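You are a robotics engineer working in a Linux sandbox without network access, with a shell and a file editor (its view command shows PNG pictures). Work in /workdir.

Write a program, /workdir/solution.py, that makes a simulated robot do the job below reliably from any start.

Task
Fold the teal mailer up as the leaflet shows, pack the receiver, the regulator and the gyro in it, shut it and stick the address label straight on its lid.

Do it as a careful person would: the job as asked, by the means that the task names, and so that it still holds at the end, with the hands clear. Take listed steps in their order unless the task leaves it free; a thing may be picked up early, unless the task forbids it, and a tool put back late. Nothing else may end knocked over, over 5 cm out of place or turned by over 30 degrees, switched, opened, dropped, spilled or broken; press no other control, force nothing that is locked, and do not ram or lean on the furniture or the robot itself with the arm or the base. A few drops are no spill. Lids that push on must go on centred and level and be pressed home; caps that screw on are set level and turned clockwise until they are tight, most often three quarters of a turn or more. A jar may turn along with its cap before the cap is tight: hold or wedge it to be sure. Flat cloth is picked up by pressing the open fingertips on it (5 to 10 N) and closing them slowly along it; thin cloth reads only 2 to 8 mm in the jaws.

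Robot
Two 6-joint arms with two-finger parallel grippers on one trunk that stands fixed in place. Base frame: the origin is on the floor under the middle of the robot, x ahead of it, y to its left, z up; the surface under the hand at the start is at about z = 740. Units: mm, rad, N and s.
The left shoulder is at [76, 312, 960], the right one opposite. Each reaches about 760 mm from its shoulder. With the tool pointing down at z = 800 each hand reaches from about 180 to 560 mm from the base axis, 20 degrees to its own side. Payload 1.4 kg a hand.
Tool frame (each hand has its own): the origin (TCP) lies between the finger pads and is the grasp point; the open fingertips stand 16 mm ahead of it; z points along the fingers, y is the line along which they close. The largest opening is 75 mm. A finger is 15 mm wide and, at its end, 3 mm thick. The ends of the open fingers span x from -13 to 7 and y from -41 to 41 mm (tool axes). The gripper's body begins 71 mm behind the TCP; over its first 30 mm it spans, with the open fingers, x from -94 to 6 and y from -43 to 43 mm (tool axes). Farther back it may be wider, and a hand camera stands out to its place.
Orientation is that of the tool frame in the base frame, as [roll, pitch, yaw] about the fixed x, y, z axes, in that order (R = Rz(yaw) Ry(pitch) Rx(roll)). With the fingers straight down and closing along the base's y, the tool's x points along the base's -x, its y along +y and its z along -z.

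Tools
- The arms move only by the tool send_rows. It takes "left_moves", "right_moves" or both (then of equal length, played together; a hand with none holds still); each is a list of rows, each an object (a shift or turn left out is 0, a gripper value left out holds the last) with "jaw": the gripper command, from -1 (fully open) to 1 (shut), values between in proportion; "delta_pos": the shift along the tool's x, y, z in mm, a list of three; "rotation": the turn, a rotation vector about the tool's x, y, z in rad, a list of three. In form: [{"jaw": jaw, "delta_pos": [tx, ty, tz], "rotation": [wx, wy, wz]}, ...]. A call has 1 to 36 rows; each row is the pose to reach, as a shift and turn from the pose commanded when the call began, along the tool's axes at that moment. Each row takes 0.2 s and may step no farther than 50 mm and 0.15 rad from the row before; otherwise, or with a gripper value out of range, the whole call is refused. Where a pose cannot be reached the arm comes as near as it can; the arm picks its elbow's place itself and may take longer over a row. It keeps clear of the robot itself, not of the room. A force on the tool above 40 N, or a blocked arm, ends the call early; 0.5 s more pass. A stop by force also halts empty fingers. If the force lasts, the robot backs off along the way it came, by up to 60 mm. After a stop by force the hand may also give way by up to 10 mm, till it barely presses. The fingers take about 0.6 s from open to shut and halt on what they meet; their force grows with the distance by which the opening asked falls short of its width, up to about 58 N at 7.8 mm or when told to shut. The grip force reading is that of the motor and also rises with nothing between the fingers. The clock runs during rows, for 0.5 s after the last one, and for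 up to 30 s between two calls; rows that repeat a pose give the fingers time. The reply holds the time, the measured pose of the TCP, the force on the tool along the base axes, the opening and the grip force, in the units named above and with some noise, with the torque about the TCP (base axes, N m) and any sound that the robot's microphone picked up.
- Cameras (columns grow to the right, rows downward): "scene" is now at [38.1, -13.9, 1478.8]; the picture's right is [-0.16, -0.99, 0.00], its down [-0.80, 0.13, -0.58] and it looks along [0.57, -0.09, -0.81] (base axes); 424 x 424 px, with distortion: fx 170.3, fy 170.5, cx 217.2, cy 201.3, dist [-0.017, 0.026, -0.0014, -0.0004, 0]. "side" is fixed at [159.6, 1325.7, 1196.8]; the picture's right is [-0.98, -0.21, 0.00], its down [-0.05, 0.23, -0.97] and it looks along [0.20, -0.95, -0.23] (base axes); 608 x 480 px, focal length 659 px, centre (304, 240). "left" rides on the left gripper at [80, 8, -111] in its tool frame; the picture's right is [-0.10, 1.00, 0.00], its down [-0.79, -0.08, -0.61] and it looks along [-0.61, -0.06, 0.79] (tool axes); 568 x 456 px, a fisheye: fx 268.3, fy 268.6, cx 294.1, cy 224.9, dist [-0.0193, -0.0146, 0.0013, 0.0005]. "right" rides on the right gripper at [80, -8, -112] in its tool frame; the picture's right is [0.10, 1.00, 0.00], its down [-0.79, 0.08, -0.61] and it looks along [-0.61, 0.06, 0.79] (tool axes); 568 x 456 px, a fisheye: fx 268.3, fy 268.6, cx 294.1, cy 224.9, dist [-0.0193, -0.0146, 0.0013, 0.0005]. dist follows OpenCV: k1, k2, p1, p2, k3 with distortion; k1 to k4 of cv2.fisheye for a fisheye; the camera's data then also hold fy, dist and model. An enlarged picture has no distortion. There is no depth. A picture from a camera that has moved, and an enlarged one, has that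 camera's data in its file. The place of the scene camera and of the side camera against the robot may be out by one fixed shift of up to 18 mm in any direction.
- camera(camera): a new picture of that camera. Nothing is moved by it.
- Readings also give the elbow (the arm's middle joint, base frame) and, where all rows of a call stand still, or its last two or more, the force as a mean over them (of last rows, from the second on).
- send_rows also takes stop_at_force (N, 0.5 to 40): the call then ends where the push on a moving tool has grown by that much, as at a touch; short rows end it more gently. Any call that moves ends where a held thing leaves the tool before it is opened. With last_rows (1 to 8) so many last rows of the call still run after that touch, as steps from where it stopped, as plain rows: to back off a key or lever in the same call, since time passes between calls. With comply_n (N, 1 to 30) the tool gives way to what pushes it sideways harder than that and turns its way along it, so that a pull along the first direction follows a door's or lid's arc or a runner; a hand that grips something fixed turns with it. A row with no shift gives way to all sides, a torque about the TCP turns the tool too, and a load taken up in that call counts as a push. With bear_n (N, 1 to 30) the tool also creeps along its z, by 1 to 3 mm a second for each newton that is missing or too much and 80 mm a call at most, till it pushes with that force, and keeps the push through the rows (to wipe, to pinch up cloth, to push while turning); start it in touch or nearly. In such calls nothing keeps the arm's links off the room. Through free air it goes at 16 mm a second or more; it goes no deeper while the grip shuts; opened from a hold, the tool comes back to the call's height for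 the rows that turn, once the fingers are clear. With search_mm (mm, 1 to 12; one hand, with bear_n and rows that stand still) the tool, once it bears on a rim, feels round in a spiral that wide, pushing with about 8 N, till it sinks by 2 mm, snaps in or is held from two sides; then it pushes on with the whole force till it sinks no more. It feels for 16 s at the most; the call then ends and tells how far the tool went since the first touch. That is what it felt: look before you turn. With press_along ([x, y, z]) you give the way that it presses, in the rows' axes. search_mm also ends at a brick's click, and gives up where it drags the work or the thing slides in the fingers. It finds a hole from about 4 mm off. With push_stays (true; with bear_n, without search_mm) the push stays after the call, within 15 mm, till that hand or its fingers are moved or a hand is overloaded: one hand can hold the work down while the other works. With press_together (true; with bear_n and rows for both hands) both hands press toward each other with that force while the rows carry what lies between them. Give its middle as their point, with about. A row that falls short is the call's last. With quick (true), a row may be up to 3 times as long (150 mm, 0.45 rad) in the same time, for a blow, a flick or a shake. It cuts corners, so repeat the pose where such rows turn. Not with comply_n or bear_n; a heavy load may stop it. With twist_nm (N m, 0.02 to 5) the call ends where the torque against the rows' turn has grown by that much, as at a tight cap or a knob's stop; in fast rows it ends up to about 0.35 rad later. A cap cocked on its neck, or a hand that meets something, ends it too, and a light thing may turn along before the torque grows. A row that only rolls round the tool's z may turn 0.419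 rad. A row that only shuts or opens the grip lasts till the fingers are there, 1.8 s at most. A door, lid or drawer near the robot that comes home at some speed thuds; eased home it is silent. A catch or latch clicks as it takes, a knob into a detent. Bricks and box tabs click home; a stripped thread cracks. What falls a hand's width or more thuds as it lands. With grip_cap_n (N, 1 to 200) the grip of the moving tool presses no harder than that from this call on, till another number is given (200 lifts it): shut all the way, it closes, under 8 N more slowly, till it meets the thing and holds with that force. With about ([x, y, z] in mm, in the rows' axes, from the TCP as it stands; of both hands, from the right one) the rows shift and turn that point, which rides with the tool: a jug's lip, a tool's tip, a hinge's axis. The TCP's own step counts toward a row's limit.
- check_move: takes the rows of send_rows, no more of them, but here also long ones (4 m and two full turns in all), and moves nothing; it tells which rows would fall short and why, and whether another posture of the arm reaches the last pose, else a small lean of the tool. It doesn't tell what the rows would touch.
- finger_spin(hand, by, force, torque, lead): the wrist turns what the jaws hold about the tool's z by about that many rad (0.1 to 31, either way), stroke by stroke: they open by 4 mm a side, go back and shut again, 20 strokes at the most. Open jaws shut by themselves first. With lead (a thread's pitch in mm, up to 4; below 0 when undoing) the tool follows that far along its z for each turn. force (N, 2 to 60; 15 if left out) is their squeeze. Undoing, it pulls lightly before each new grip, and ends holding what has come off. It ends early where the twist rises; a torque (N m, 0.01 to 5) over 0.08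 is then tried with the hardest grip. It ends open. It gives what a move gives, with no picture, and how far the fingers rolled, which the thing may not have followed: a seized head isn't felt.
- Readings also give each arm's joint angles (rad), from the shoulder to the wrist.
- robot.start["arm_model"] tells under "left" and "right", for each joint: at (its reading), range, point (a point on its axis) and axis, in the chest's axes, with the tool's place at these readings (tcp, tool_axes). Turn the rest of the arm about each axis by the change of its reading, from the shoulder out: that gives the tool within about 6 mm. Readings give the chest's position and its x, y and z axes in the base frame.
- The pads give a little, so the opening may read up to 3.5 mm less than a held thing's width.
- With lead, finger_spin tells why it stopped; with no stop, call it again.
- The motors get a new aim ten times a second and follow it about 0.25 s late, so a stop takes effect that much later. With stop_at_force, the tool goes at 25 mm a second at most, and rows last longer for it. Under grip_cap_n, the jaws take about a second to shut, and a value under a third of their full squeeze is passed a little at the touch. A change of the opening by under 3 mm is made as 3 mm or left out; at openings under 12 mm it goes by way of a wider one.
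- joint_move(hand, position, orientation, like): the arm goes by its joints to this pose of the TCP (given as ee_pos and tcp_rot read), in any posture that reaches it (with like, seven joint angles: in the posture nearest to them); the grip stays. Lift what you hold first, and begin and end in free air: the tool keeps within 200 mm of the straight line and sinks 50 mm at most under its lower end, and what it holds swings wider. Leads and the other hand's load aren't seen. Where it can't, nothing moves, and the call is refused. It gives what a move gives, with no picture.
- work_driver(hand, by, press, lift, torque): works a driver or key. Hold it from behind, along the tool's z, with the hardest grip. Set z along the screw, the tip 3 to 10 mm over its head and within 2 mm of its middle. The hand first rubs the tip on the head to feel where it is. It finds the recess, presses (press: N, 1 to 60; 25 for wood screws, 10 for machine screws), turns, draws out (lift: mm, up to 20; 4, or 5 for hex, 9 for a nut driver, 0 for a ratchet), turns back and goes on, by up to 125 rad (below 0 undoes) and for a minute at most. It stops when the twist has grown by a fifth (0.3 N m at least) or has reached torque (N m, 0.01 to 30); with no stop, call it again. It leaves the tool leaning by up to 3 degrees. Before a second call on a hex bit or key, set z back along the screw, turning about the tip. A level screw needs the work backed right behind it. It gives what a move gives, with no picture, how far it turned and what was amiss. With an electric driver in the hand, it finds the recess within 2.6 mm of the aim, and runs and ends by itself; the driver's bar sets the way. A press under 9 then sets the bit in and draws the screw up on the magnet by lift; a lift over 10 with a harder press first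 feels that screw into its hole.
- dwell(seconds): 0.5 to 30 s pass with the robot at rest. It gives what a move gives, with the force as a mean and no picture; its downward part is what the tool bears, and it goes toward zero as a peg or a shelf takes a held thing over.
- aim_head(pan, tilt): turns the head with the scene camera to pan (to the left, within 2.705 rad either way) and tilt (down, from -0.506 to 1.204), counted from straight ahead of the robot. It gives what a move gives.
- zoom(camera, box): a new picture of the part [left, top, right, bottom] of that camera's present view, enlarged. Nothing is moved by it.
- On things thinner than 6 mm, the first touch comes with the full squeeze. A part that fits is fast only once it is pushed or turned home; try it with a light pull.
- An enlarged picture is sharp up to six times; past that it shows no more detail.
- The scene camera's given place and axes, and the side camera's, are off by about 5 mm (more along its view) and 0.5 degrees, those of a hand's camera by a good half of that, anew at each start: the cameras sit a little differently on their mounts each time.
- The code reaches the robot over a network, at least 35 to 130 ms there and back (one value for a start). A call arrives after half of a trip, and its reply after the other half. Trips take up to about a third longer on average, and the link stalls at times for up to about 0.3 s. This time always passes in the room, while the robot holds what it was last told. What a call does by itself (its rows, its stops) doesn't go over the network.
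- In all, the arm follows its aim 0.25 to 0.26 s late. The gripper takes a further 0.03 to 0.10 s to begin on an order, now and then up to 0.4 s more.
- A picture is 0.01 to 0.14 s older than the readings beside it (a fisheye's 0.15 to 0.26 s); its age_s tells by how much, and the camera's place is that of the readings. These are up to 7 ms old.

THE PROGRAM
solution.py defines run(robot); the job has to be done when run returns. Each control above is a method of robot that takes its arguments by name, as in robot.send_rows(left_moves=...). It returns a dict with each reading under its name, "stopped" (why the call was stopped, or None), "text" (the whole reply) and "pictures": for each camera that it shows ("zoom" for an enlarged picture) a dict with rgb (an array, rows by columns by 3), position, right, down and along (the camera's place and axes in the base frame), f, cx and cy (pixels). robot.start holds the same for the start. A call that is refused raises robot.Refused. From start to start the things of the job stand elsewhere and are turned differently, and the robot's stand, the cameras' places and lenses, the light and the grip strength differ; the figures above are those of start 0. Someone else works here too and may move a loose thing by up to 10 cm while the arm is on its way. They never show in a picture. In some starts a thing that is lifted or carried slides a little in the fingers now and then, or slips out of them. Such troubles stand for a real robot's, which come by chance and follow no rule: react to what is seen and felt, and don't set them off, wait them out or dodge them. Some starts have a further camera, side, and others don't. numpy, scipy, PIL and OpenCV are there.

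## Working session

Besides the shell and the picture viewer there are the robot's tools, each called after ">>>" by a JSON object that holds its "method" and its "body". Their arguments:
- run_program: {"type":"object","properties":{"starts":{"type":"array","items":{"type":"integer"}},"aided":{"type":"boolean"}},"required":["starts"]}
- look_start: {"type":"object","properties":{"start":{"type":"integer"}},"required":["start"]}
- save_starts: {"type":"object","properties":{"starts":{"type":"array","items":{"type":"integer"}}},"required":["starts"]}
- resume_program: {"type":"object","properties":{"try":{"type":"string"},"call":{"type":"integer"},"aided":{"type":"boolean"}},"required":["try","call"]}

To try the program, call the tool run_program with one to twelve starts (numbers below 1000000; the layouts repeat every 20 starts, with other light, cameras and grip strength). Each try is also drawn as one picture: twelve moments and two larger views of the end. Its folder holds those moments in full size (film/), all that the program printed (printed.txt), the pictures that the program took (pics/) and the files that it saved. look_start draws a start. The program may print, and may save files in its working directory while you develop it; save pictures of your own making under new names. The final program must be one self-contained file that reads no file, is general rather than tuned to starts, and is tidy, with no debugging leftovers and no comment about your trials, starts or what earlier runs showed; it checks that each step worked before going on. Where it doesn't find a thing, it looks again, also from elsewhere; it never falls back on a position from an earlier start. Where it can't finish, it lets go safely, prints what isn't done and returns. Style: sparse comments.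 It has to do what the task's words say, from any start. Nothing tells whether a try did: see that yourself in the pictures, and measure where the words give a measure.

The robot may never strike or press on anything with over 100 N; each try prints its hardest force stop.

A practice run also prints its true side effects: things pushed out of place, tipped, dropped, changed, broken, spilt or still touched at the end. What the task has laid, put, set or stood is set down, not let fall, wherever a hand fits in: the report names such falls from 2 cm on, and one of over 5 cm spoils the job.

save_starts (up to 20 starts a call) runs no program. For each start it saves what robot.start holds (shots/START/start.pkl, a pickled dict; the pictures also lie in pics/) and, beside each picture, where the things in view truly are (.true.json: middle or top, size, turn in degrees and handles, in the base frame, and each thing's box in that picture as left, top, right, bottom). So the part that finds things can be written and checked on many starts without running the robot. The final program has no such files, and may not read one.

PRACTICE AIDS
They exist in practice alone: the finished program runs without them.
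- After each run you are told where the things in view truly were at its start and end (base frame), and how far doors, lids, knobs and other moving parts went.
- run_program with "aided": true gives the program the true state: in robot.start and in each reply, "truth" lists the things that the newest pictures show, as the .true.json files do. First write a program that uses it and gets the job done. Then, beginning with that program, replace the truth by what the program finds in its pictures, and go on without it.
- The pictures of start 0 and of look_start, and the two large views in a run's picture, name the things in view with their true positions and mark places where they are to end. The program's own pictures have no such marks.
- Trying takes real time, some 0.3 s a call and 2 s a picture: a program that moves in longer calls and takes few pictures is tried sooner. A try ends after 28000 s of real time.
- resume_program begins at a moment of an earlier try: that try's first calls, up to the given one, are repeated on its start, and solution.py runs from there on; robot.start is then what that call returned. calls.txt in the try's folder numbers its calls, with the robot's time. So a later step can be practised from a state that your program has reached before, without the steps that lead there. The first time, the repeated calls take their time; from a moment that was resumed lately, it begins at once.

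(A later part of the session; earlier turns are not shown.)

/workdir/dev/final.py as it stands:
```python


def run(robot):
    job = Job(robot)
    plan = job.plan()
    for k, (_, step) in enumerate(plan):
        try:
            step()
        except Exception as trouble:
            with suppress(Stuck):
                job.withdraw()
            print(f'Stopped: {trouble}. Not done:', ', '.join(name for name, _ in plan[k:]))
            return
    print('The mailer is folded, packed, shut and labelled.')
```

```bash
cd /workdir; for s in 80 84 87 92 93 94 95 96 97 85 90 99; do echo "== $s"; cat runs/114_start$s/printed.txt | head -20; grep -E 'RETRY|Traceback|reroll|  ! ' runs/114_start$s/out.txt | cut -c1-200 | head -20; done
```

```text
== 80
[139] reroll  l 119,-9,55 d -3,-1,-2 F 4,-3,6 w40 box -3,-9,1 0 Lt=55 Li=64 Lo=52 Lfe=90 F=88 Lbe=92 Lw=2
[140] reroll  l 95,-8,64 d 1,-2,-4 F 2,-2,0 w40 box -3,-9,1 0 Lt=54 Li=63 Lo=73 Lfe=94 Lbe=87 F=88 Lw=2
[141] reroll  l 75,-9,50 d 1,-1,2 F 2,-2,0 w40 box -3,-9,1 0 Lt=57 Li=66 Lo=90 Lfe=95 Lbe=90 F=88 Lw=2 B=87
[142] reroll  l 79,-15,16 d -3,5,8 F 1,0,2 w40 box -3,-9,1 0 Lfe=89 Li=83 Lo=88 Lt=69 Lbe=89 F=88 B=87
[147]  ! heard: click, click
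[190]  ! heard: click, click
[319]  ! stopped in row 4 (right hand): the held thing left the tool; the commanded pose is now the measured one
== 84
[132]  ! heard: click, click
[176]  ! heard: click, click
[327]  ! stopped in row 5 (right hand): the held thing left the tool; the commanded pose is now the measured one
RETRY the label is not on the lid
== 87
[136]  ! heard: click, click
[180]  ! heard: click, click
[228]  ! stopped in row 6 (left hand): the held thing left the tool; the commanded pose is now the measured one
[330]  ! stopped in row 7 (right hand): the held thing left the tool; the commanded pose is now the measured one
RETRY the label was missed
[377]  ! stopped in row 5 (left hand): the held thing left the tool; the commanded pose is now the measured one
RETRY the label was missed
== 92
[146] reroll  l 117,-8,55 d -1,-2,-2 F 3,-2,5 w40 box -7,-12,1 1 Lt=56 Li=63 Lo=52 Lfe=89 Lbe=90 F=88
[147] reroll  l 94,-7,64 d 2,-3,-4 F 1,-2,0 w40 box -7,-12,1 1 Lt=54 Li=63 Lo=74 Lfe=99 Lbe=88 F=88
[148] reroll  l 75,-9,50 d 1,-1,2 F 3,-2,2 w40 box -7,-12,1 1 Lt=57 Li=64 Lo=90 Lfe=99 Lbe=90 F=88 B=87
[149] reroll  l 78,-14,17 d -2,4,7 F -1,1,1 w40 box -7,-12,1 1 Lfe=89 Li=81 Lo=88 Lt=69 Lbe=89 F=88 B=87
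[154]  ! heard: click, click
[196]  ! heard: click, click
[334]  ! stopped in row 12 (left hand): the held thing left the tool; the commanded pose is now the measured one
== 93
[132]  ! heard: click, click
[176]  ! heard: click, click
[306]  ! stopped in row 1 (right hand): the held thing left the tool; the commanded pose is now the measured one
== 94
[135]  ! heard: click, click
[179]  ! heard: click, click
[309]  ! stopped in row 4 (right hand): the held thing left the tool; the commanded pose is now the measured one
== 95
[133]  ! heard: click, click
[183] reroll  r 119,-11,50 d -3,1,3 F 1,0,1 w40 box -3,5,2 1 Lfe=90 Rt=77 Rfe=90 Ro=90 Ri=102 Lt=93 Li=86 Lo=90 F=88 Rbe=90
[184] reroll  r 111,-11,56 d -15,1,4 F 7,-3,5 w39 box -3,5,2 1 Rt=78 Lfe=90 Rfe=90 Ro=90 Ri=102 Lt=93 Li=86 Lo=90 F=88 Rbe=90
[185] reroll  r 110,-11,61 d -34,1,-9 F 10,-2,13 w39 box -3,5,1 1 Rt=78 Lfe=90 Rfe=91 Ro=90 Ri=101 Lt=93 Li=86 Lo=90 F=88 Rbe=91
[186]  ! heard: click, click
[186] reroll  r 115,-6,47 d -39,-4,-23 F 11,-4,23 w38 box -4,5,1 1 Rt=80 Lfe=90 Ro=90 Rfe=91 Ri=100 Lt=93 Li=86 Rbe=91 Lo=90 F=88
== 96
[133]  ! heard: click, click
[178]  ! heard: click, click
[311]  ! stopped in row 4 (right hand): the held thing left the tool; the commanded pose is now the measured one
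[328]  ! left hand out of reach, approached as far as the arm can: row 1 (row 1: the arm would meet the other arm; short by 4.0 mm and 0.017 rad)
== 97
[142]  ! heard: click, click
[186]  ! heard: click, click
[330]  ! stopped in row 4 (right hand): the held thing left the tool; the commanded pose is now the measured one
== 85
[141]  ! heard: click, click
[188]  ! heard: click, click
[324]  ! stopped in row 4 (right hand): the held thing left the tool; the commanded pose is now the measured one
RETRY the label was missed
== 90
[131]  ! heard: click, click
[175]  ! heard: click, click
== 99
[132]  ! heard: click, click
[179]  ! heard: click, click
```

```bash
cd /workdir; wc dev/core.py dev/box.py dev/sight.py dev/poses.py dev/eyes.py dev/steps.py dev/final.py; cat build; cat mk; cat o
```

```text
  327  1916 13573 dev/core.py
   51   346  2359 dev/box.py
  128   967  6665 dev/sight.py
   91   655  3864 dev/poses.py
  192  1307 10047 dev/eyes.py
  807  5459 43052 dev/steps.py
   14    43   410 dev/final.py
 1610 10693 79970 total
#!/usr/bin/env python3
import re
head='''"""Folds the teal mailer, packs the three parts, shuts it and sticks the address label on its lid.

The flat blank serves as the target by which both arms and the head's camera are calibrated. After that,
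a model of the card is fitted to the pictures before each step, and the hands push with forces set through
the arms' own give. Lengths are in mm, forces in N, and crease angles in degrees.
"""
'''
parts=[open(f'/workdir/dev/{n}.py').read().strip('\n') for n in ('core','box','sight','poses','eyes','steps','final')]
s=head+'\n\n\n'.join(parts)+'\n'
s=s.replace('class Job(Base):','class Job(Eyes):')
s='\n'.join(l for l in s.split('\n') if not l.rstrip().endswith('#D'))
s=re.sub(r'\n{4,}','\n\n\n',s)
open('/workdir/solution.py','w').write(s)
compile(s,'solution.py','exec')
#!/bin/bash
# mk exp.py [run call [start]]
cd /workdir; { cat dev/core.py dev/box.py dev/sight.py dev/poses.py dev/eyes.py; if [ -n "$2" ]; then echo "STATE = '$(base64 -w0 runs/$(printf %03d $2)_start${4:-*}/state$3.pkl)'"; else echo "STATE = None"; fi; cat dev/devlib.py dev/steps.py $1; } > solution.py; python3 -m py_compile solution.py
#!/bin/bash
cat /workdir/runs/$(printf %03d $1)_start${2:-*}/out.txt | sed -E 's/ (Lfe|Rfe|Lbe|Rbe|Lo|Ro)=(89|90)//g; s/ [LR][ti]=(8[5-9]|9[0-5])//g; s/ [LR]w=9[6-9]//g; s/ [FB]=(8[89]|9[01])//g; s/np.float64//g' | cut -c1-${W:-170}
```

```bash
cd /workdir; grep -n "def " dev/steps.py; sed -n '/def stick_label/,$p' dev/steps.py | head -5
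```

```text
2:    def __init__(self, robot):
6:    def retry(self, step):
17:    def withdraw(self):
33:    def unmoved(self):
36:    def press(self, s, p, R, jaw, force, via=(), work=None):
42:    def off(self, s, height):
46:    def size_up(self):
55:    def choose_start(self):
74:    def glide(self, s, O, M, work, hold, **extra):
83:    def drag(self, O, M):
85:        def both(*way, **extra):
98:    def pry_wing(self, s):
118:    def pinch_wing(self, s):
129:    def grip(self, back, front=0, across=0, along=0, wing=None):
136:    def lift_lid(self, s):
145:    def break_front(self, s):
163:    def break_creases(self):
195:    def crease_front(self, rest):
198:        def push(a, force=0, gap=0):
216:    def on_lid(self, a, force=0, y=238, clear=0, drag=0):
224:    def crease_back(self, rest):
244:    def fold_walls(self):
258:    def hold_front(self, s):
268:    def shift(self, s, x, y):
275:    def let_go(self, s):
279:    def stand_back(self, s):
287:    def fold_ear(self, s, wall):
290:        def push(e, force=0):
302:    def raise_side(self, s):
305:        def push(x, z, a, across=0, along=0):
309:        def arc(angles, force):
331:    def roll_side(self, s):
332:        def bend(a, r, force, width=66):
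351:    def reroll_side(self, s):
364:    def seat(self, s):
387:    def close_side(self, s):
418:    def spot(self, cam, colour, shape, centre, reach, turns=range(0, 180, 10), rise=1):
429:    def seek(self, colour, shape, z, near, **extra):
444:    def pick(self, name, p, P, blind):
450:        def toll(flip, pitch, roll):
476:    def put(self, name, s, pitch):
493:    def packed(self, p):
496:    def pack(self, name, near):
514:    def pack_all(self):
522:    def twist_wing(self, s):
524:        def grip(w, out=0, jaw=None):
538:    def squeeze_wing(self, s):
555:    def fold_tuck(self, s):
557:        def grip(t, lid=-3, F=FREE, out=0):
571:    def flatten_tuck(self, s):
573:        def bear(t, load=1, lift=0):
589:    def hold_side(self, s):
604:    def straddle(self, lid, tuck, width=42, tilt=None):
617:    def shut_lid(self, s):
639:    def astray(self, limit):
643:    def fold_flaps(self, s):
667:    def lid_angle(self):
680:    def close_lid(self):
698:    def label_grasp(self, p, L):
701:        def toll(s, O, M, heading, tilt, places):
708:        def clear(tip, R):
721:    def take_label(self):
753:    def lay_label(self, s, heading, tilt, feeder):
755:        def hold(lift, up=0):
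779:    def label_on_lid(self):
785:    def stick_label(self):
797:    def plan(self):
    def stick_label(self):
        s = 1 if self.label_on_lid() else self.lay_label(*self.take_label())
        self.fly(s, hold=at((0, 0, 100), DAB, SHUT))
        dabs = []
        for x, y in ((28, -22), (28, 22), (-28, 22), (-28, -22), (0, -22), (0, 22)):
```

```bash
cd /workdir; W=200 ./o 114 87 | sed -n '/^\[3[01][0-9]\]/,$p' | cut -c1-190 | tail -150
```

```text
[300] free  l 120,-5,165 d 2,-1,-3 F -2,1,-1 w30 box 6,1,3 -2 t1 Lw=62
[302] swept  l 58,42,112 d 0,5,1 F 2,-1,1 w34 box 6,1,3 -2 t1 Lw=131 L=-2
[304] over  l 52,56,111 d -1,1,2 F 2,0,2 w7 box 6,1,2 -2 Lw=172
[305] free  l 169,30,150 d 1,0,0 F 0,0,0 w60 box 6,1,2 -2 t1
[307] pinch  l 58,71,203 d 0,0,3 F 0,0,0 w3 box 6,1,2 -2 t1 L=-6
[309] over  l 59,63,173 d -1,1,0 F 2,-1,4 w3 box 6,1,1 -2 T=95 L=-12
[310] free  l 112,23,213 d 0,0,-1 F 0,2,0 w24 box 6,1,2 -2 t1 T=52
[313] over  l -2,12,148 d -8,-2,-5 F 6,-5,8 box 7,2,1 -2 T=116 F=87 L=-6
[314] free  l 91,-19,235 d 1,1,0 F -1,0,-1 box 7,2,2 -2 t1 T=65
  locate near [1.5 0.2] -0.4 {'lid': 1} 266 0.98
[318] located  l 230,-43,171 d 0,0,-1 F -1,1,0 box 7,0,1 -2
clock 670.0
MARK 318
STAGE 8
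  lid [[281, 2], [282, 2], [20, 32], [17, 47], [20, 54], [12, 103], [53, 88]]
  locate near [0.5 0.1] 0.0 {} 258 0.97
[325] beside  r 195,-7,98 d 0,1,2 F 0,0,2 l -86,3,62 d 1,2,2 F -1,-1,0 w10 box 13,0,1 -2
[326] holds  r 195,-7,98 d 0,1,2 F 0,0,1 l -87,1,54 d 2,4,5 F -2,2,19 w11 box 13,0,1 -2
[328] astride  r 4,42,199 d 1,1,1 F 2,-4,-2 w57 l -91,1,54 d 2,4,5 F -1,2,18 w11 box 8,0,1 -2 T=65
[329] bent  r 5,37,146 d -5,6,-2 F 1,-3,6 w57 l -91,1,54 d 1,4,5 F -1,1,19 w11 box 8,0,1 -2 T=116 L=5
[330]  ! stopped in row 7 (right hand): the held thing left the tool; the commanded pose is now the measured one
[330] ((4.624637094789442), 17, 34)  r 3,-6,131 d 0,0,0 F 0,0,2 w41 l -89,5,61 d 0,0,0 F 0,0,1 w10 box 10,-1,1 -2 T=116 L=30
[331] (51,)  r 4,-20,97 d -4,-3,3 F -1,0,2 w41 l -90,6,60 d 1,-1,2 F 0,0,1 w10 box 9,7,1 0 T=116 L=57
[332] (59, 66)  r 4,-25,78 d -4,-7,0 F 0,-1,5 w41 l -90,6,60 d 1,-1,2 F 0,0,1 w10 box 9,9,1 1 T=116 L=70
[333] rolled  r 3,-33,80 d -3,-4,3 F 1,0,1 w44 l -91,2,53 d 2,3,8 F -1,1,19 w11 box 9,10,1 1 T=102 L=73
[334] opened  r 5,-45,71 d -5,-4,6 F 1,0,1 w62 l -91,2,53 d 2,3,8 F -1,1,20 w11 box 9,10,1 1 T=98 L=81
[335] pressed  r 7,-47,58 d -7,-7,5 F 1,-3,12 w66 l -91,2,53 d 2,3,8 F -1,3,19 w11 box 9,10,1 1 T=88 L=91
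[336] free  r 20,-54,118 d 0,-1,2 F -1,0,-1 w66 box 9,10,1 1 L=91 T=88
  lid [[13, 0], [14, 15], [8, 32], [15, 55], [73, 63], [69, 101], [215, 89]]
[340] looked  r 195,-6,97 d 0,1,3 F 0,-1,0 box 9,10,1 1 L=91
  locate near [ 8.5 -1.9] 3.0 {} 253 1.0
clock 714.0
MARK 341
STAGE 9
  locate near [ 0.  -0.1] -0.0 {} 246 1.0
  spot white [437.7  20.7 805. ] -45.0 -0.21 0 0.0
  spot white [437.7  20.7 805. ] -45.0 -0.21 0 0.0
  spot white [ 261.4 -358.3  815.4] -89.0 0.93 104 0.93
label ((6.5465525909740485), -1, 90, (10, 30), (5, 20))
  spot white [ 261.5 -354.8  826.9] -88.1 0.69 63 0.56
  spot white [ 261.5 -354.8  826.9] -88.1 0.69 63 0.56
  spot white [ 261.5 -354.8  826.9] -88.1 0.69 63 0.56
  spot white [ 261.5 -354.8  826.9] -88.1 0.69 63 0.56
truth [251.0, -363.0, 815.0] -91.0
[354] label  l 38,-23,-4 d -11,1,14 F 7,-1,2 r -51,66,208 d -2,2,-3 F 1,1,0 box -346,127,-83 1 T=88 L=91
   label [ 349.2 -143.3   74. ] -2.0 0 [815.0, 816.0]
[356] peeled  l 18,-33,60 d -1,-4,12 F -3,1,0 r -50,66,209 d -3,1,-3 F 0,0,-1 box -346,127,-83 1 T=88 L=91
   label [ 350.2 -143.3   74. ] -2.0 0 [815.0, 816.0]
  spot white [ 260.7 -360.   816. ] -88.4 0.92 105 0.93
RETRY the label was missed
  locate near [-0.1 -0. ] 0.0 {} 248 1.0
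  locate near [0.  0.1] -0.1 {} 250 1.0
  spot white [424.5  52.1 805. ] -46.8 -0.21 1 0.02
  spot white [424.5  52.1 805. ] -46.8 -0.21 1 0.02
  spot white [ 261.  -360.4  815.4] -88.3 0.92 105 0.93
label ((7.50573067210822), -1, 90, (26, 20), (5, 20))
  spot white [ 257.6 -356.4  827.3] -87.9 0.63 54 0.48
  spot white [ 257.6 -356.4  827.3] -87.9 0.63 54 0.48
  spot white [ 329.2 -375.   825.9] -86.8 0.66 31 0.36
  spot white [ 329.2 -375.   825.9] -86.8 0.66 31 0.36
truth [251.0, -365.0, 815.0] -90.0
[377]  ! stopped in row 5 (left hand): the held thing left the tool; the commanded pose is now the measured one
[378] label  l 30,-23,0 d 0,0,0 F -1,1,-2 w14 r -50,66,209 d 0,0,0 F 1,0,0 box -347,131,-83 0 T=88 L=91
   label [ 350.2 -143.3   76. ] -2.0 0 [815.0, 819.0]
[380] peeled  l 19,-36,69 d -1,0,3 F -4,2,-1 w14 r -50,66,209 d 0,0,0 F 0,1,0 box -347,131,-83 0 T=88 L=91
   label [ 350.2 -143.3   74. ] -2.0 0 [814.0, 816.0]
  spot white [ 260.8 -360.   816.2] -88.4 0.92 105 0.93
RETRY the label was missed
  locate near [0. 0.] -0.0 {} 247 1.0
  locate near [-0.  -0.2] 0.1 {} 247 1.0
  spot white [437.6  22.7 805. ] -45.0 -0.21 0 0.0
  spot white [437.6  22.7 805. ] -45.0 -0.21 0 0.0
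  spot white [ 261.  -360.4  815.5] -88.3 0.92 106 0.94
label ((7.485445491955734), -1, 90, (26, 20), (5, 20))
  spot white [ 258.3 -357.4  826.3] -87.6 0.64 61 0.55
  spot white [ 258.3 -357.4  826.3] -87.6 0.64 61 0.55
  spot white [ 330.9 -370.3  825.7] -88.6 0.66 8 0.13
  spot white [ 330.9 -370.3  825.7] -88.6 0.66 8 0.13
truth [251.0, -365.0, 815.0] -90.0
[402] label  l 31,-25,2 d -3,4,8 F 3,-1,1 w4 r -51,67,208 d 0,1,-3 F 0,0,0 box -347,131,-84 0 T=88 L=91
   label [ 350.2 -143.3   79. ] -2.0 0 [815.0, 825.0]
[404] peeled  l 18,-33,70 d 0,-2,2 F -2,1,-1 r -51,67,208 d 0,1,-3 F -1,1,-1 box -347,131,-84 0 T=88 L=91
   label [ 356.9 -153.5  117. ] -3.0 42 [823.0, 892.0]
  spot white [ 260.  -364.9  815.6] -43.6 -0.07 7 0.16
  spot white [ 260.  -364.9  815.6] -43.6 -0.07 7 0.16
  locate near [0.6 0.2] -0.3 {} 177 0.99
[412] over  l 25,-29,112 d -1,2,2 F 0,0,1 r -149,28,149 d 0,2,1 F 0,-1,-2 box 7,0,1 -1 L=91 T=88
   label [ 5.9 -3.2 92. ] 1.0 31 [808.0, 858.0]
MARK 412
[414] laid  l 33,-28,72 d -1,1,2 F 0,-2,1 r -150,28,149 d 0,2,1 F 0,-1,0 box 8,0,1 -1 L=91 T=88
   label [-0. -1. 69.] 2.0 1 [803.0, 818.0]
[418] out  l 62,-40,86 d 0,-2,-1 F -2,1,-2 w12 r -6,8,68 d 1,2,-3 F -1,-1,12 box 8,0,1 -1 L=92 T=88
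   label [-1.  0. 64.] 2.0 1 [803.0, 806.0]
[426] dabbed  l 230,-35,174 d 0,-5,-4 F 0,1,-1 r -151,-1,149 d 1,1,1 F 0,2,0 box 7,0,1 -1 L=91 T=88
   label [ 0.  0. 63.] 2.0 2 [802.0, 806.0]
  locate near [-0.1 -0.1] 0.2 {} 247 0.99
  spot white [379.2  -2.7 807.1] -84.1 0.95 110 1.0
clock 878.7
MARK 429
MARK 429
```

```bash
cd /workdir; sed -n '695,807p' dev/steps.py; sed -n '1,45p' dev/steps.py; sed -n '416,443p' dev/steps.py
```

```text
        self.angles.update(lid=91, tuck=88, back=90)
        self.locate()

    def label_grasp(self, p, L):
        """The side, the heading and the two tilts with which a hand best takes the label and lays it on.
        The arm keeps from reaching far past the feeder, where the table ends."""
        def toll(s, O, M, heading, tilt, places):
            arm, M, R = self.arm[self.hands(s)[0]], M * V(s, 1, 1), on_label(heading, *tilt)[1]
            ease = min(arm.ease(O + M @ tip, M @ R * V(1, s, 1)) for tip in places)
            *_, wrist, hub, motor = arm.fk(arm.solve(O + M @ (places[0] - R @ TIP), M @ R * V(1, s, 1))[0], True)
            beyond = p[1] - min(wrist[1] - 45, (hub - 75 * motor)[1] - 36)
            return max(19 - ease, 0) ** 2 / 20 + np.hypot(tilt[0] - 10, tilt[1] - 10) / 9 + max(beyond - 200, 0) ** 2 / 100, tilt

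        def clear(tip, R):
            return (tip + np.vstack([FINGER, FINGER * V(1, -1, 1)]) @ R.T)[:, 2].min() > 1
        plans, over_lid = [], ON_LID + V((0, 0, 0), (-20, 0, 45), (27, -14, 18))
        for s, heading in set(product((1, -1), range(10, 91, 10))) - self.grasps:
            take = min(toll(s, p + SAG[s], L, heading, tilt, (start - 12 * UP, low, tip + PEEL[-1]))
                       for tilt in product(range(10, 51, 8), range(0, 31, 10))
                       for start, low, tip, _ in [to_label(heading, *tilt)])
            lay = min(toll(s, self.O, self.M, heading, tilt, on_label(heading, *tilt)[0] + over_lid)
                      for tilt in product(range(5, 26, 5), range(15, 41, 5)) if clear(*on_label(heading, *tilt)))
            plans.append((take[0] + lay[0] + abs(heading - 35) / 30, s, heading, take[1], lay[1]))
        print('label', min(plans))  #D
        return min(plans)[1:]

    def take_label(self):
        """Peels the label off its feeder by the near corner."""
        found = self.seek('white', LABEL, LABEL_Z, V(350, -380, 0), turns=UPRIGHT)
        need(found, 'the label is not in sight')
        s, heading, take, lay = self.label_grasp(*found)
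        box, h, (start, low, tip, R) = (self.O, self.M), self.hands(s)[0], to_label(heading, *take)
        try:
            self.O, self.M = found[0] + SAG[s], found[1]
            self.grasps.add((s, heading))
            if s < 0:
                self.travel({'right': (V(330, -410, TABLE + 290), SQUARE @ lean(0, 0.7, -125), SHUT)})
            self.fly(s, at(start + 60 * UP, R, jaw_for(40)))
            self.settle(h)
            self.go(s, at(start + 55 * UP))
            self.wait(0.5)
            cam = self.hand_view(h)
            look = lambda reach: self.spot(cam, 'white', LABEL, self.O, reach, UPRIGHT, 3)
            self.O, self.M = look(20) or look(120) or (self.O, self.M)
            print('truth', self.T['address label']['centre'], self.T['address label']['yaw']) if self.T else 0  #D
            need(np.linalg.norm((self.O - found[0])[:2]) < 16, 'the label has been moved')
            need(self.go(s, at(start, R)), 'the label is out of reach')
            self.settle(h)
            need(self.go(s, at(low), speed=40), 'the label is out of reach')
            self.grasps.clear()
            self.go(s, [at(jaw=jaw_for(14)), at(), at(), at(tip - 2 * UP), at(), at(jaw=SHUT), at(), at()], grip_cap_n=20)
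            self.lab(s, 'label')  #D
            self.go(s, [at(tip + d) for d in PEEL], speed=25)
            self.lab(s, 'peeled')  #D
        finally:
            self.O, self.M = box
        return s, heading, lay, found[0]

    def lay_label(self, s, heading, tilt, feeder):
        """Lays the label down from its far corner, and pins it while the jaws let go."""
        def hold(lift, up=0):
            tip, R = on_label(heading, *tilt, lift)
            return at(DRIFT[1] @ tip + DRIFT[0] + ON_LID + up * UP, DRIFT[1] @ R)
        h = self.hands(s)[0]
        self.move({h: [at(self.aim(h)[0] + 45 * UP)]})
        self.fly(s, hold(1, 65))
        need(not self.spot(self.scene_view(feeder, 130), 'white', LABEL, feeder, 8, UPRIGHT), 'the label was missed')
        self.fly(s, hold=at((-150, 30, 150), DAB, SHUT))
        self.locate()
        self.go(s, hold(1, 30))
        self.settle(h)
        self.go(s, hold(1, 12), speed=60)
        self.lab(s, 'over'); self.mark()  #D
        self.go(s, [hold(lift) for lift in np.linspace(1, 0, 5)], speed=15)
        self.lab(s, 'laid')  #D
        self.go(s, hold=[at((-5, 10, 100)), at((-5, 10, 76))])
        self.go(s, hold=[at((-5, 10, 65)), at(F=-8 * UP)], speed=15)
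        out = self.tip(s) + on_label(0, *tilt)[1] @ V(-32, 0, -15)
        self.go(s, [at(jaw=jaw_for(12)), at(), at(), at(out)], speed=20, grip_cap_n=200)
        self.lab(s, 'out')  #D
        self.go(s, at(out + V(50, 20, 35)), [at(F=FREE), self.off(s, 90)])
        self.fly(s, at(*ASIDE, SHUT))
        return s

    def label_on_lid(self):
        self.park()
        self.locate()
        centre = self.O + self.M @ ON_LID
        return self.spot(self.scene_view(centre, 140), 'white', LABEL, centre, 60, UPRIGHT)

    def stick_label(self):
        s = 1 if self.label_on_lid() else self.lay_label(*self.take_label())
        self.fly(s, hold=at((0, 0, 100), DAB, SHUT))
        dabs = []
        for x, y in ((28, -22), (28, 22), (-28, 22), (-28, -22), (0, -22), (0, 22)):
            dabs += [at((x, y, 80)), at((x, y, 65)), at(F=-7 * UP), at(F=FREE), at((x, y, 80))]
        self.go(s, hold=dabs + [at((-150, 0, 150))], speed=40)
        self.lab(s, 'dabbed')  #D
        found = self.label_on_lid()
        need(found, 'the label is not on the lid')
        need(abs(turn_of(self.M.T @ found[1])[2]) < np.radians(5), 'the label is not straight')

    def plan(self):
        return [('finding the mailer', self.size_up),
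                ('breaking its long creases', lambda: self.retry(self.break_creases)),
                ('the front and back walls', lambda: self.retry(self.fold_walls)),
                ('the left side', lambda: self.retry(lambda: self.close_side(-1))),
                ('the right side', lambda: self.retry(lambda: self.close_side(1))),
                ('packing the parts', lambda: self.retry(self.pack_all)),
                ('the right wing', lambda: self.retry(lambda: self.fold_flaps(1))),
                ('the left wing and the tuck flap', lambda: self.retry(lambda: self.fold_flaps(-1))),
                ('shutting the lid', lambda: self.retry(self.close_lid)),
                ('the label', lambda: self.retry(self.stick_label))]
class Job(Base):
    def __init__(self, robot):
        super().__init__(robot)
        self.carrier, self.grasps = None, set()

    def retry(self, step):
        """Does a step. Where it goes wrong, clears the hands away, finds the mailer again and starts the step over."""
        for _ in range(2):
            try:
                return step()
            except Stuck as trouble:
                print('RETRY', trouble)  #D
                self.withdraw()
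                self.locate(*[crease for crease, angle in self.angles.items() if angle < 80])
        step()

    def withdraw(self):
        """Sets down or lets go of what the hands hold, and takes them out of the way."""
        self.move({h: [at(*self.pose(h), F=FREE)] for h in HANDS})
        if self.carrier:
            self.move({self.carrier: [at(self.pose(self.carrier)[0] * V(1, 1, 0) + TABLE * UP)]}, speed=25, stop_at_force=8)
            self.carrier = None
        self.move({h: [at(jaw=jaw_for(min(self.width(h) + 24, 75)))] * 4 for h in HANDS}, grip_cap_n=200)
        for h in HANDS:
            p, R = self.pose(h)
            if p[2] < TABLE + 160 or abs(p[1] - self.O[1]) < 200:
                p = p - 45 * R[:, 2]
                self.move({h: [at(p), at(V(*p[:2], max(p[2], TABLE + 140)))]}, speed=80)
            if SIGN[h] * (self.O[1] - p[1]) < 200:
                self.move({h: [at(V(p[0], self.O[1] - 200 * SIGN[h], max(p[2], TABLE + 170)))]})
        self.pair(V(400, 0, TABLE), *ASIDE)

    def unmoved(self):
        need(self.locate() < 15, 'the mailer has been moved')

    def press(self, s, p, R, jaw, force, via=(), work=None):
        """Brings the holding hand down on a point and has it press there."""
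        p = V(*p) - corner(R, -UP)
        self.go(s, work, [at(F=FREE), *via, at(p + UP * 28, R, jaw), at(p + UP * 11)])
        self.go(s, hold=[at(p - UP), at(F=-force * UP)], speed=16)

    def off(self, s, height):
        """The holding hand's place, lifted to this height."""
        return at(self.tip(s, 1) * V(1, 1, 0) + UP * height)

        self.st(1, 'located')  #D

    def spot(self, cam, colour, shape, centre, reach, turns=range(0, 180, 10), rise=1):
        """Looks for a solid of one colour around a place. Gives where it stands and how it is turned, or None."""
        place = lambda x: (centre + shift + x[:3], rz(spin + x[3]))
        for pale in (None, colour):
            shift, spin, score = search(sort_colours(cam, pale), colour, [shape + centre], centre, reach, turns, 2)
            x, _, agree, share = fit(cam, colour, lambda x: [place(x)[0] + shape @ place(x)[1].T],
                                     (4 + rise, 4 + rise, rise, 0.15), 6 + rise / 2)
            print('  spot', colour, place(x)[0], np.degrees(spin + x[3]).round(1), round(score, 2), agree, round(share, 2))  #D
            if share > 0.6 and agree > (15 if score > 0.5 else 60):
                return place(x)

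    def seek(self, colour, shape, z, near, **extra):
        """Looks around a likely place first, then all over the table, then with the hands' cameras."""
        side = np.sign(near[1] - 1)
        for x, y, reach in ((*near[:2], 130), (450, 300 * side, 260), (450, 0, 260), (450, -300 * side, 260)):
            found = self.spot(self.scene_view(V(x, y, z), reach + 50), colour, shape, V(x, y, z), reach, **extra)
            if found:
                return found
        for y in (330, 150):
            self.pair(V(400, 0, TABLE), (y, -20, 200), lean(-0.2, 0.4, -90))
            self.wait(0.5)
            for h, s in SIGN.items():
                found = self.spot(self.hand_view(h), colour, shape, V(420, -s * (y - 30), z), 220, **extra)
                if found:
                    return found
```

```bash
cd /workdir; for s in 84 85; do echo == $s; W=200 ./o 114 $s | sed -n '/^STAGE 9/,$p' | cut -c1-150; done
```

```text
== 84
STAGE 9
  locate near [-0.1 -0. ] -0.0 {} 249 1.0
  spot white [417.2 -56.9 805. ] -137.7 -0.21 2 0.04
  spot white [417.2 -56.9 805. ] -137.7 -0.21 2 0.04
  spot white [ 328.6 -465.2  815.3] -94.0 0.9 104 0.93
label ((7.940038032391974), 1, 30, (42, 30), (25, 35))
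  spot white [ 326.4 -468.2  817.3] -93.7 0.92 104 0.94
truth [328.0, -466.0, 815.0] -94.0
[327]  ! stopped in row 5 (right hand): the held thing left the tool; the commanded pose is now the measured one
[328] label  r 26,-17,14 d 0,0,0 F 1,1,0 w14 l -860,-151,135 d 0,0,0 F 1,1,0 box -462,13,-76 4
   label [458. -40.  85.] -4.0 0 [815.0, 837.0]
[330] peeled  r 14,-34,78 d 0,0,0 F -1,0,-2 w14 l -860,-150,134 d 0,0,0 F 0,0,0 box -462,13,-76 4
   label [458. -41.  74.] -4.0 0 [815.0, 816.0]
  spot white [ 338.7 -473.8  815.4] -95.1 0.51 31 0.28
  spot white [ 338.7 -473.8  815.4] -95.1 0.51 31 0.28
  locate near [0.4 0.3] 0.4 {} 153 0.96
[338] over  r -1,-22,144 d 1,1,0 F 0,0,1 w14 l -150,30,150 d 1,0,0 F 1,-2,0 box 1,1,1 -0 L=91 T=88
   label [458. -41.  74.] -4.0 0 [815.0, 816.0]
MARK 338
[340] laid  r 27,-27,81 d 1,0,0 F 0,-1,1 w14 l -150,31,150 d 0,0,0 F 0,0,1 box 1,1,1 -0 L=91 T=88
   label [458. -41.  74.] -4.0 0 [815.0, 816.0]
[344] out  r 48,-39,107 d 2,-1,-2 F -1,1,-1 w11 l -5,8,64 d 0,2,1 F 0,1,10 box 1,1,1 -0 L=91 T=88
   label [458. -41.  74.] -4.0 0 [815.0, 816.0]
[352] dabbed  r 229,-36,169 d 1,-4,1 F 1,-1,0 l -151,0,150 d 1,0,0 F 2,1,0 box 1,1,1 -0 L=91
   label [458. -41.  74.] -4.0 0 [815.0, 816.0]
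  locate near [-0.2 -0.4] -0.3 {} 250 1.0
  spot white [419.3  40.5 805. ] -44.7 -0.21 1 0.02
  spot white [419.3  40.5 805. ] -44.7 -0.21 1 0.02
RETRY the label is not on the lid
  locate near [-0.2  0.2] 0.0 {} 256 1.0
  locate near [ 0.  -0.2] -0.1 {} 252 1.0
  spot white [417.5 -60.1 805. ] -137.0 -0.21 2 0.03
  spot white [417.5 -60.1 805. ] -137.0 -0.21 2 0.03
  spot white [ 328.6 -465.1  815.2] -94.0 0.9 101 0.93
label ((7.966442866128975), 1, 30, (42, 30), (25, 35))
  spot white [ 325.6 -468.1  817.7] -94.0 0.92 106 0.96
truth [328.0, -466.0, 815.0] -94.0
[371] label  r 23,-21,18 d 1,2,-2 F 1,-1,0 l -859,-155,133 d -1,-1,0 F 1,0,0 box -462,11,-77 4
   label [457. -40.  88.] -4.0 0 [815.0, 843.0]
[373] peeled  r 14,-34,80 d 0,0,-2 F 2,0,0 l -858,-155,133 d -1,0,0 F -1,1,1 box -462,11,-77 4
   label [456. -59. 120.] 1.0 56 [817.0, 905.0]
  spot white [ 338.  -468.9  815.1] -95.0 0.53 31 0.28
  spot white [ 338.  -468.9  815.1] -95.0 0.53 31 0.28
  locate near [0.7 0.4] 0.2 {} 138 0.97
[381] over  r -1,-23,143 d 0,2,1 F -1,-1,1 l -150,30,149 d 1,0,1 F -1,-2,1 box 1,0,1 -0 L=91 T=88
   label [-15.   1. 108.] 5.0 51 [808.0, 891.0]
MARK 381
[383] laid  r 29,-26,81 d -1,0,0 F -2,0,1 l -150,31,149 d 0,-1,1 F 0,-1,0 box 1,0,1 -0 L=91 T=88
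   label [ 4.  2. 76.] 0.0 1 [804.0, 830.0]
[387] out  r 48,-40,107 d 2,0,-2 F 0,1,-1 w12 l -6,7,64 d 1,3,1 F -1,-1,10 box 1,-1,1 -0 L=91 T=88
   label [ 7.  2. 64.] 0.0 1 [803.0, 807.0]
[395] dabbed  r 229,-39,171 d 1,-1,-1 F 0,-1,-1 l -150,0,149 d 0,0,1 F 0,2,0 box 1,-1,1 -0 L=91
   label [ 7.  2. 63.] 0.0 2 [802.0, 806.0]
  locate near [-1.6 -0.8] -0.2 {} 251 1.0
  spot white [367.7 -13.7 806.8] -89.6 0.92 110 1.0
clock 867.9
MARK 398
MARK 398
== 85
STAGE 9
  locate near [-0.  0.] 0.0 {} 250 1.0
  spot white [423.5 -63.2 805. ] -135.0 -0.21 0 0.0
  spot white [423.5 -63.2 805. ] -135.0 -0.21 0 0.0
  spot white [ 411.  -474.6  815.9] -67.8 0.9 104 0.94
label ((7.410201602591909), 1, 10, (34, 30), (20, 30))
  spot white [ 407.8 -479.1  814.9] -67.7 0.92 105 0.94
truth [391.0, -485.0, 815.0] -70.0
[346] label  r 31,-20,20 d -6,0,-6 F 0,0,-1 l -881,168,140 d 0,1,-5 F 0,1,-1 box -441,152,-74 -21
   label [471.1   1.8  74. ] 19.0 0 [814.0, 816.0]
[348] peeled  r 17,-35,79 d -3,0,-3 F 0,0,-1 l -881,168,140 d 0,1,-5 F 0,1,0 box -441,152,-74 -21
   label [471.1   1.8  74. ] 19.0 0 [814.0, 816.0]
  spot white [ 410.5 -473.9  816.4] -67.8 0.91 106 0.93
RETRY the label was missed
  locate near [0.  0.1] -0.0 {} 246 1.0
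  locate near [ 0.1 -0. ] 0.0 {} 252 1.0
  spot white [323.3 -58.8 805. ] -45.5 -0.21 1 0.02
  spot white [323.3 -58.8 805. ] -45.5 -0.21 1 0.02
  spot white [ 411.  -474.6  815.6] -67.7 0.9 103 0.93
label ((7.414615265756858), 1, 10, (34, 30), (20, 30))
  spot white [ 408.3 -479.5  814.2] -68.2 0.9 104 0.94
truth [391.0, -485.0, 815.0] -70.0
[369] label  r 21,-25,15 d 4,5,-1 F -2,-3,2 l -884,157,138 d 1,4,-2 F 0,1,1 box -442,148,-73 -21
   label [467.1   0.8  86. ] 19.0 0 [815.0, 840.0]
[371] peeled  r 15,-33,78 d -1,-2,-2 F 0,1,-1 l -884,157,138 d 1,4,-2 F 0,2,0 box -442,148,-73 -21
   label [476.9  -9.3 121. ] 24.0 52 [820.0, 904.0]
  spot white [ 404.5 -476.2  815.6] -37.0 -0.09 4 0.08
  spot white [ 404.5 -476.2  815.6] -37.0 -0.09 4 0.08
  locate near [-0.2 -0.2] -0.3 {} 122 0.93
[379] over  r 7,-23,136 d 1,0,1 F 0,1,2 l -148,29,141 d -3,1,9 F 0,-1,0 box 9,-2,1 -2 L=91 T=88
   label [ -6.9   5.1 106. ] 5.0 45 [810.0, 884.0]
MARK 379
[381] laid  r 30,-27,76 d -1,1,3 F -1,0,1 l -147,29,142 d -3,1,8 F 0,0,0 box 10,-2,1 -0 L=91 T=89
   label [ 4.2  3.8 73. ] 1.0 2 [803.0, 825.0]
[385] out  r 53,-40,100 d 2,-1,-1 F -2,-1,-2 w12 l -9,6,63 d 4,4,2 F 0,1,17 box 10,-2,1 -0 L=91 T=88
   label [ 7.2  3.6 64. ] 1.0 2 [802.0, 808.0]
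[393] dabbed  r 228,-38,169 d 2,-2,1 F 0,-1,0 l -150,-4,145 d 0,4,5 F 1,1,1 box 10,-2,1 -0 L=91
   label [ 7.2  3.6 64. ] 1.0 2 [802.0, 808.0]
  locate near [ 0.2 -0.4] 1.5 {} 258 0.99
  spot white [386.2 -12.4 806.7] -83.4 0.94 110 1.0
clock 874.4
MARK 396
MARK 396
```

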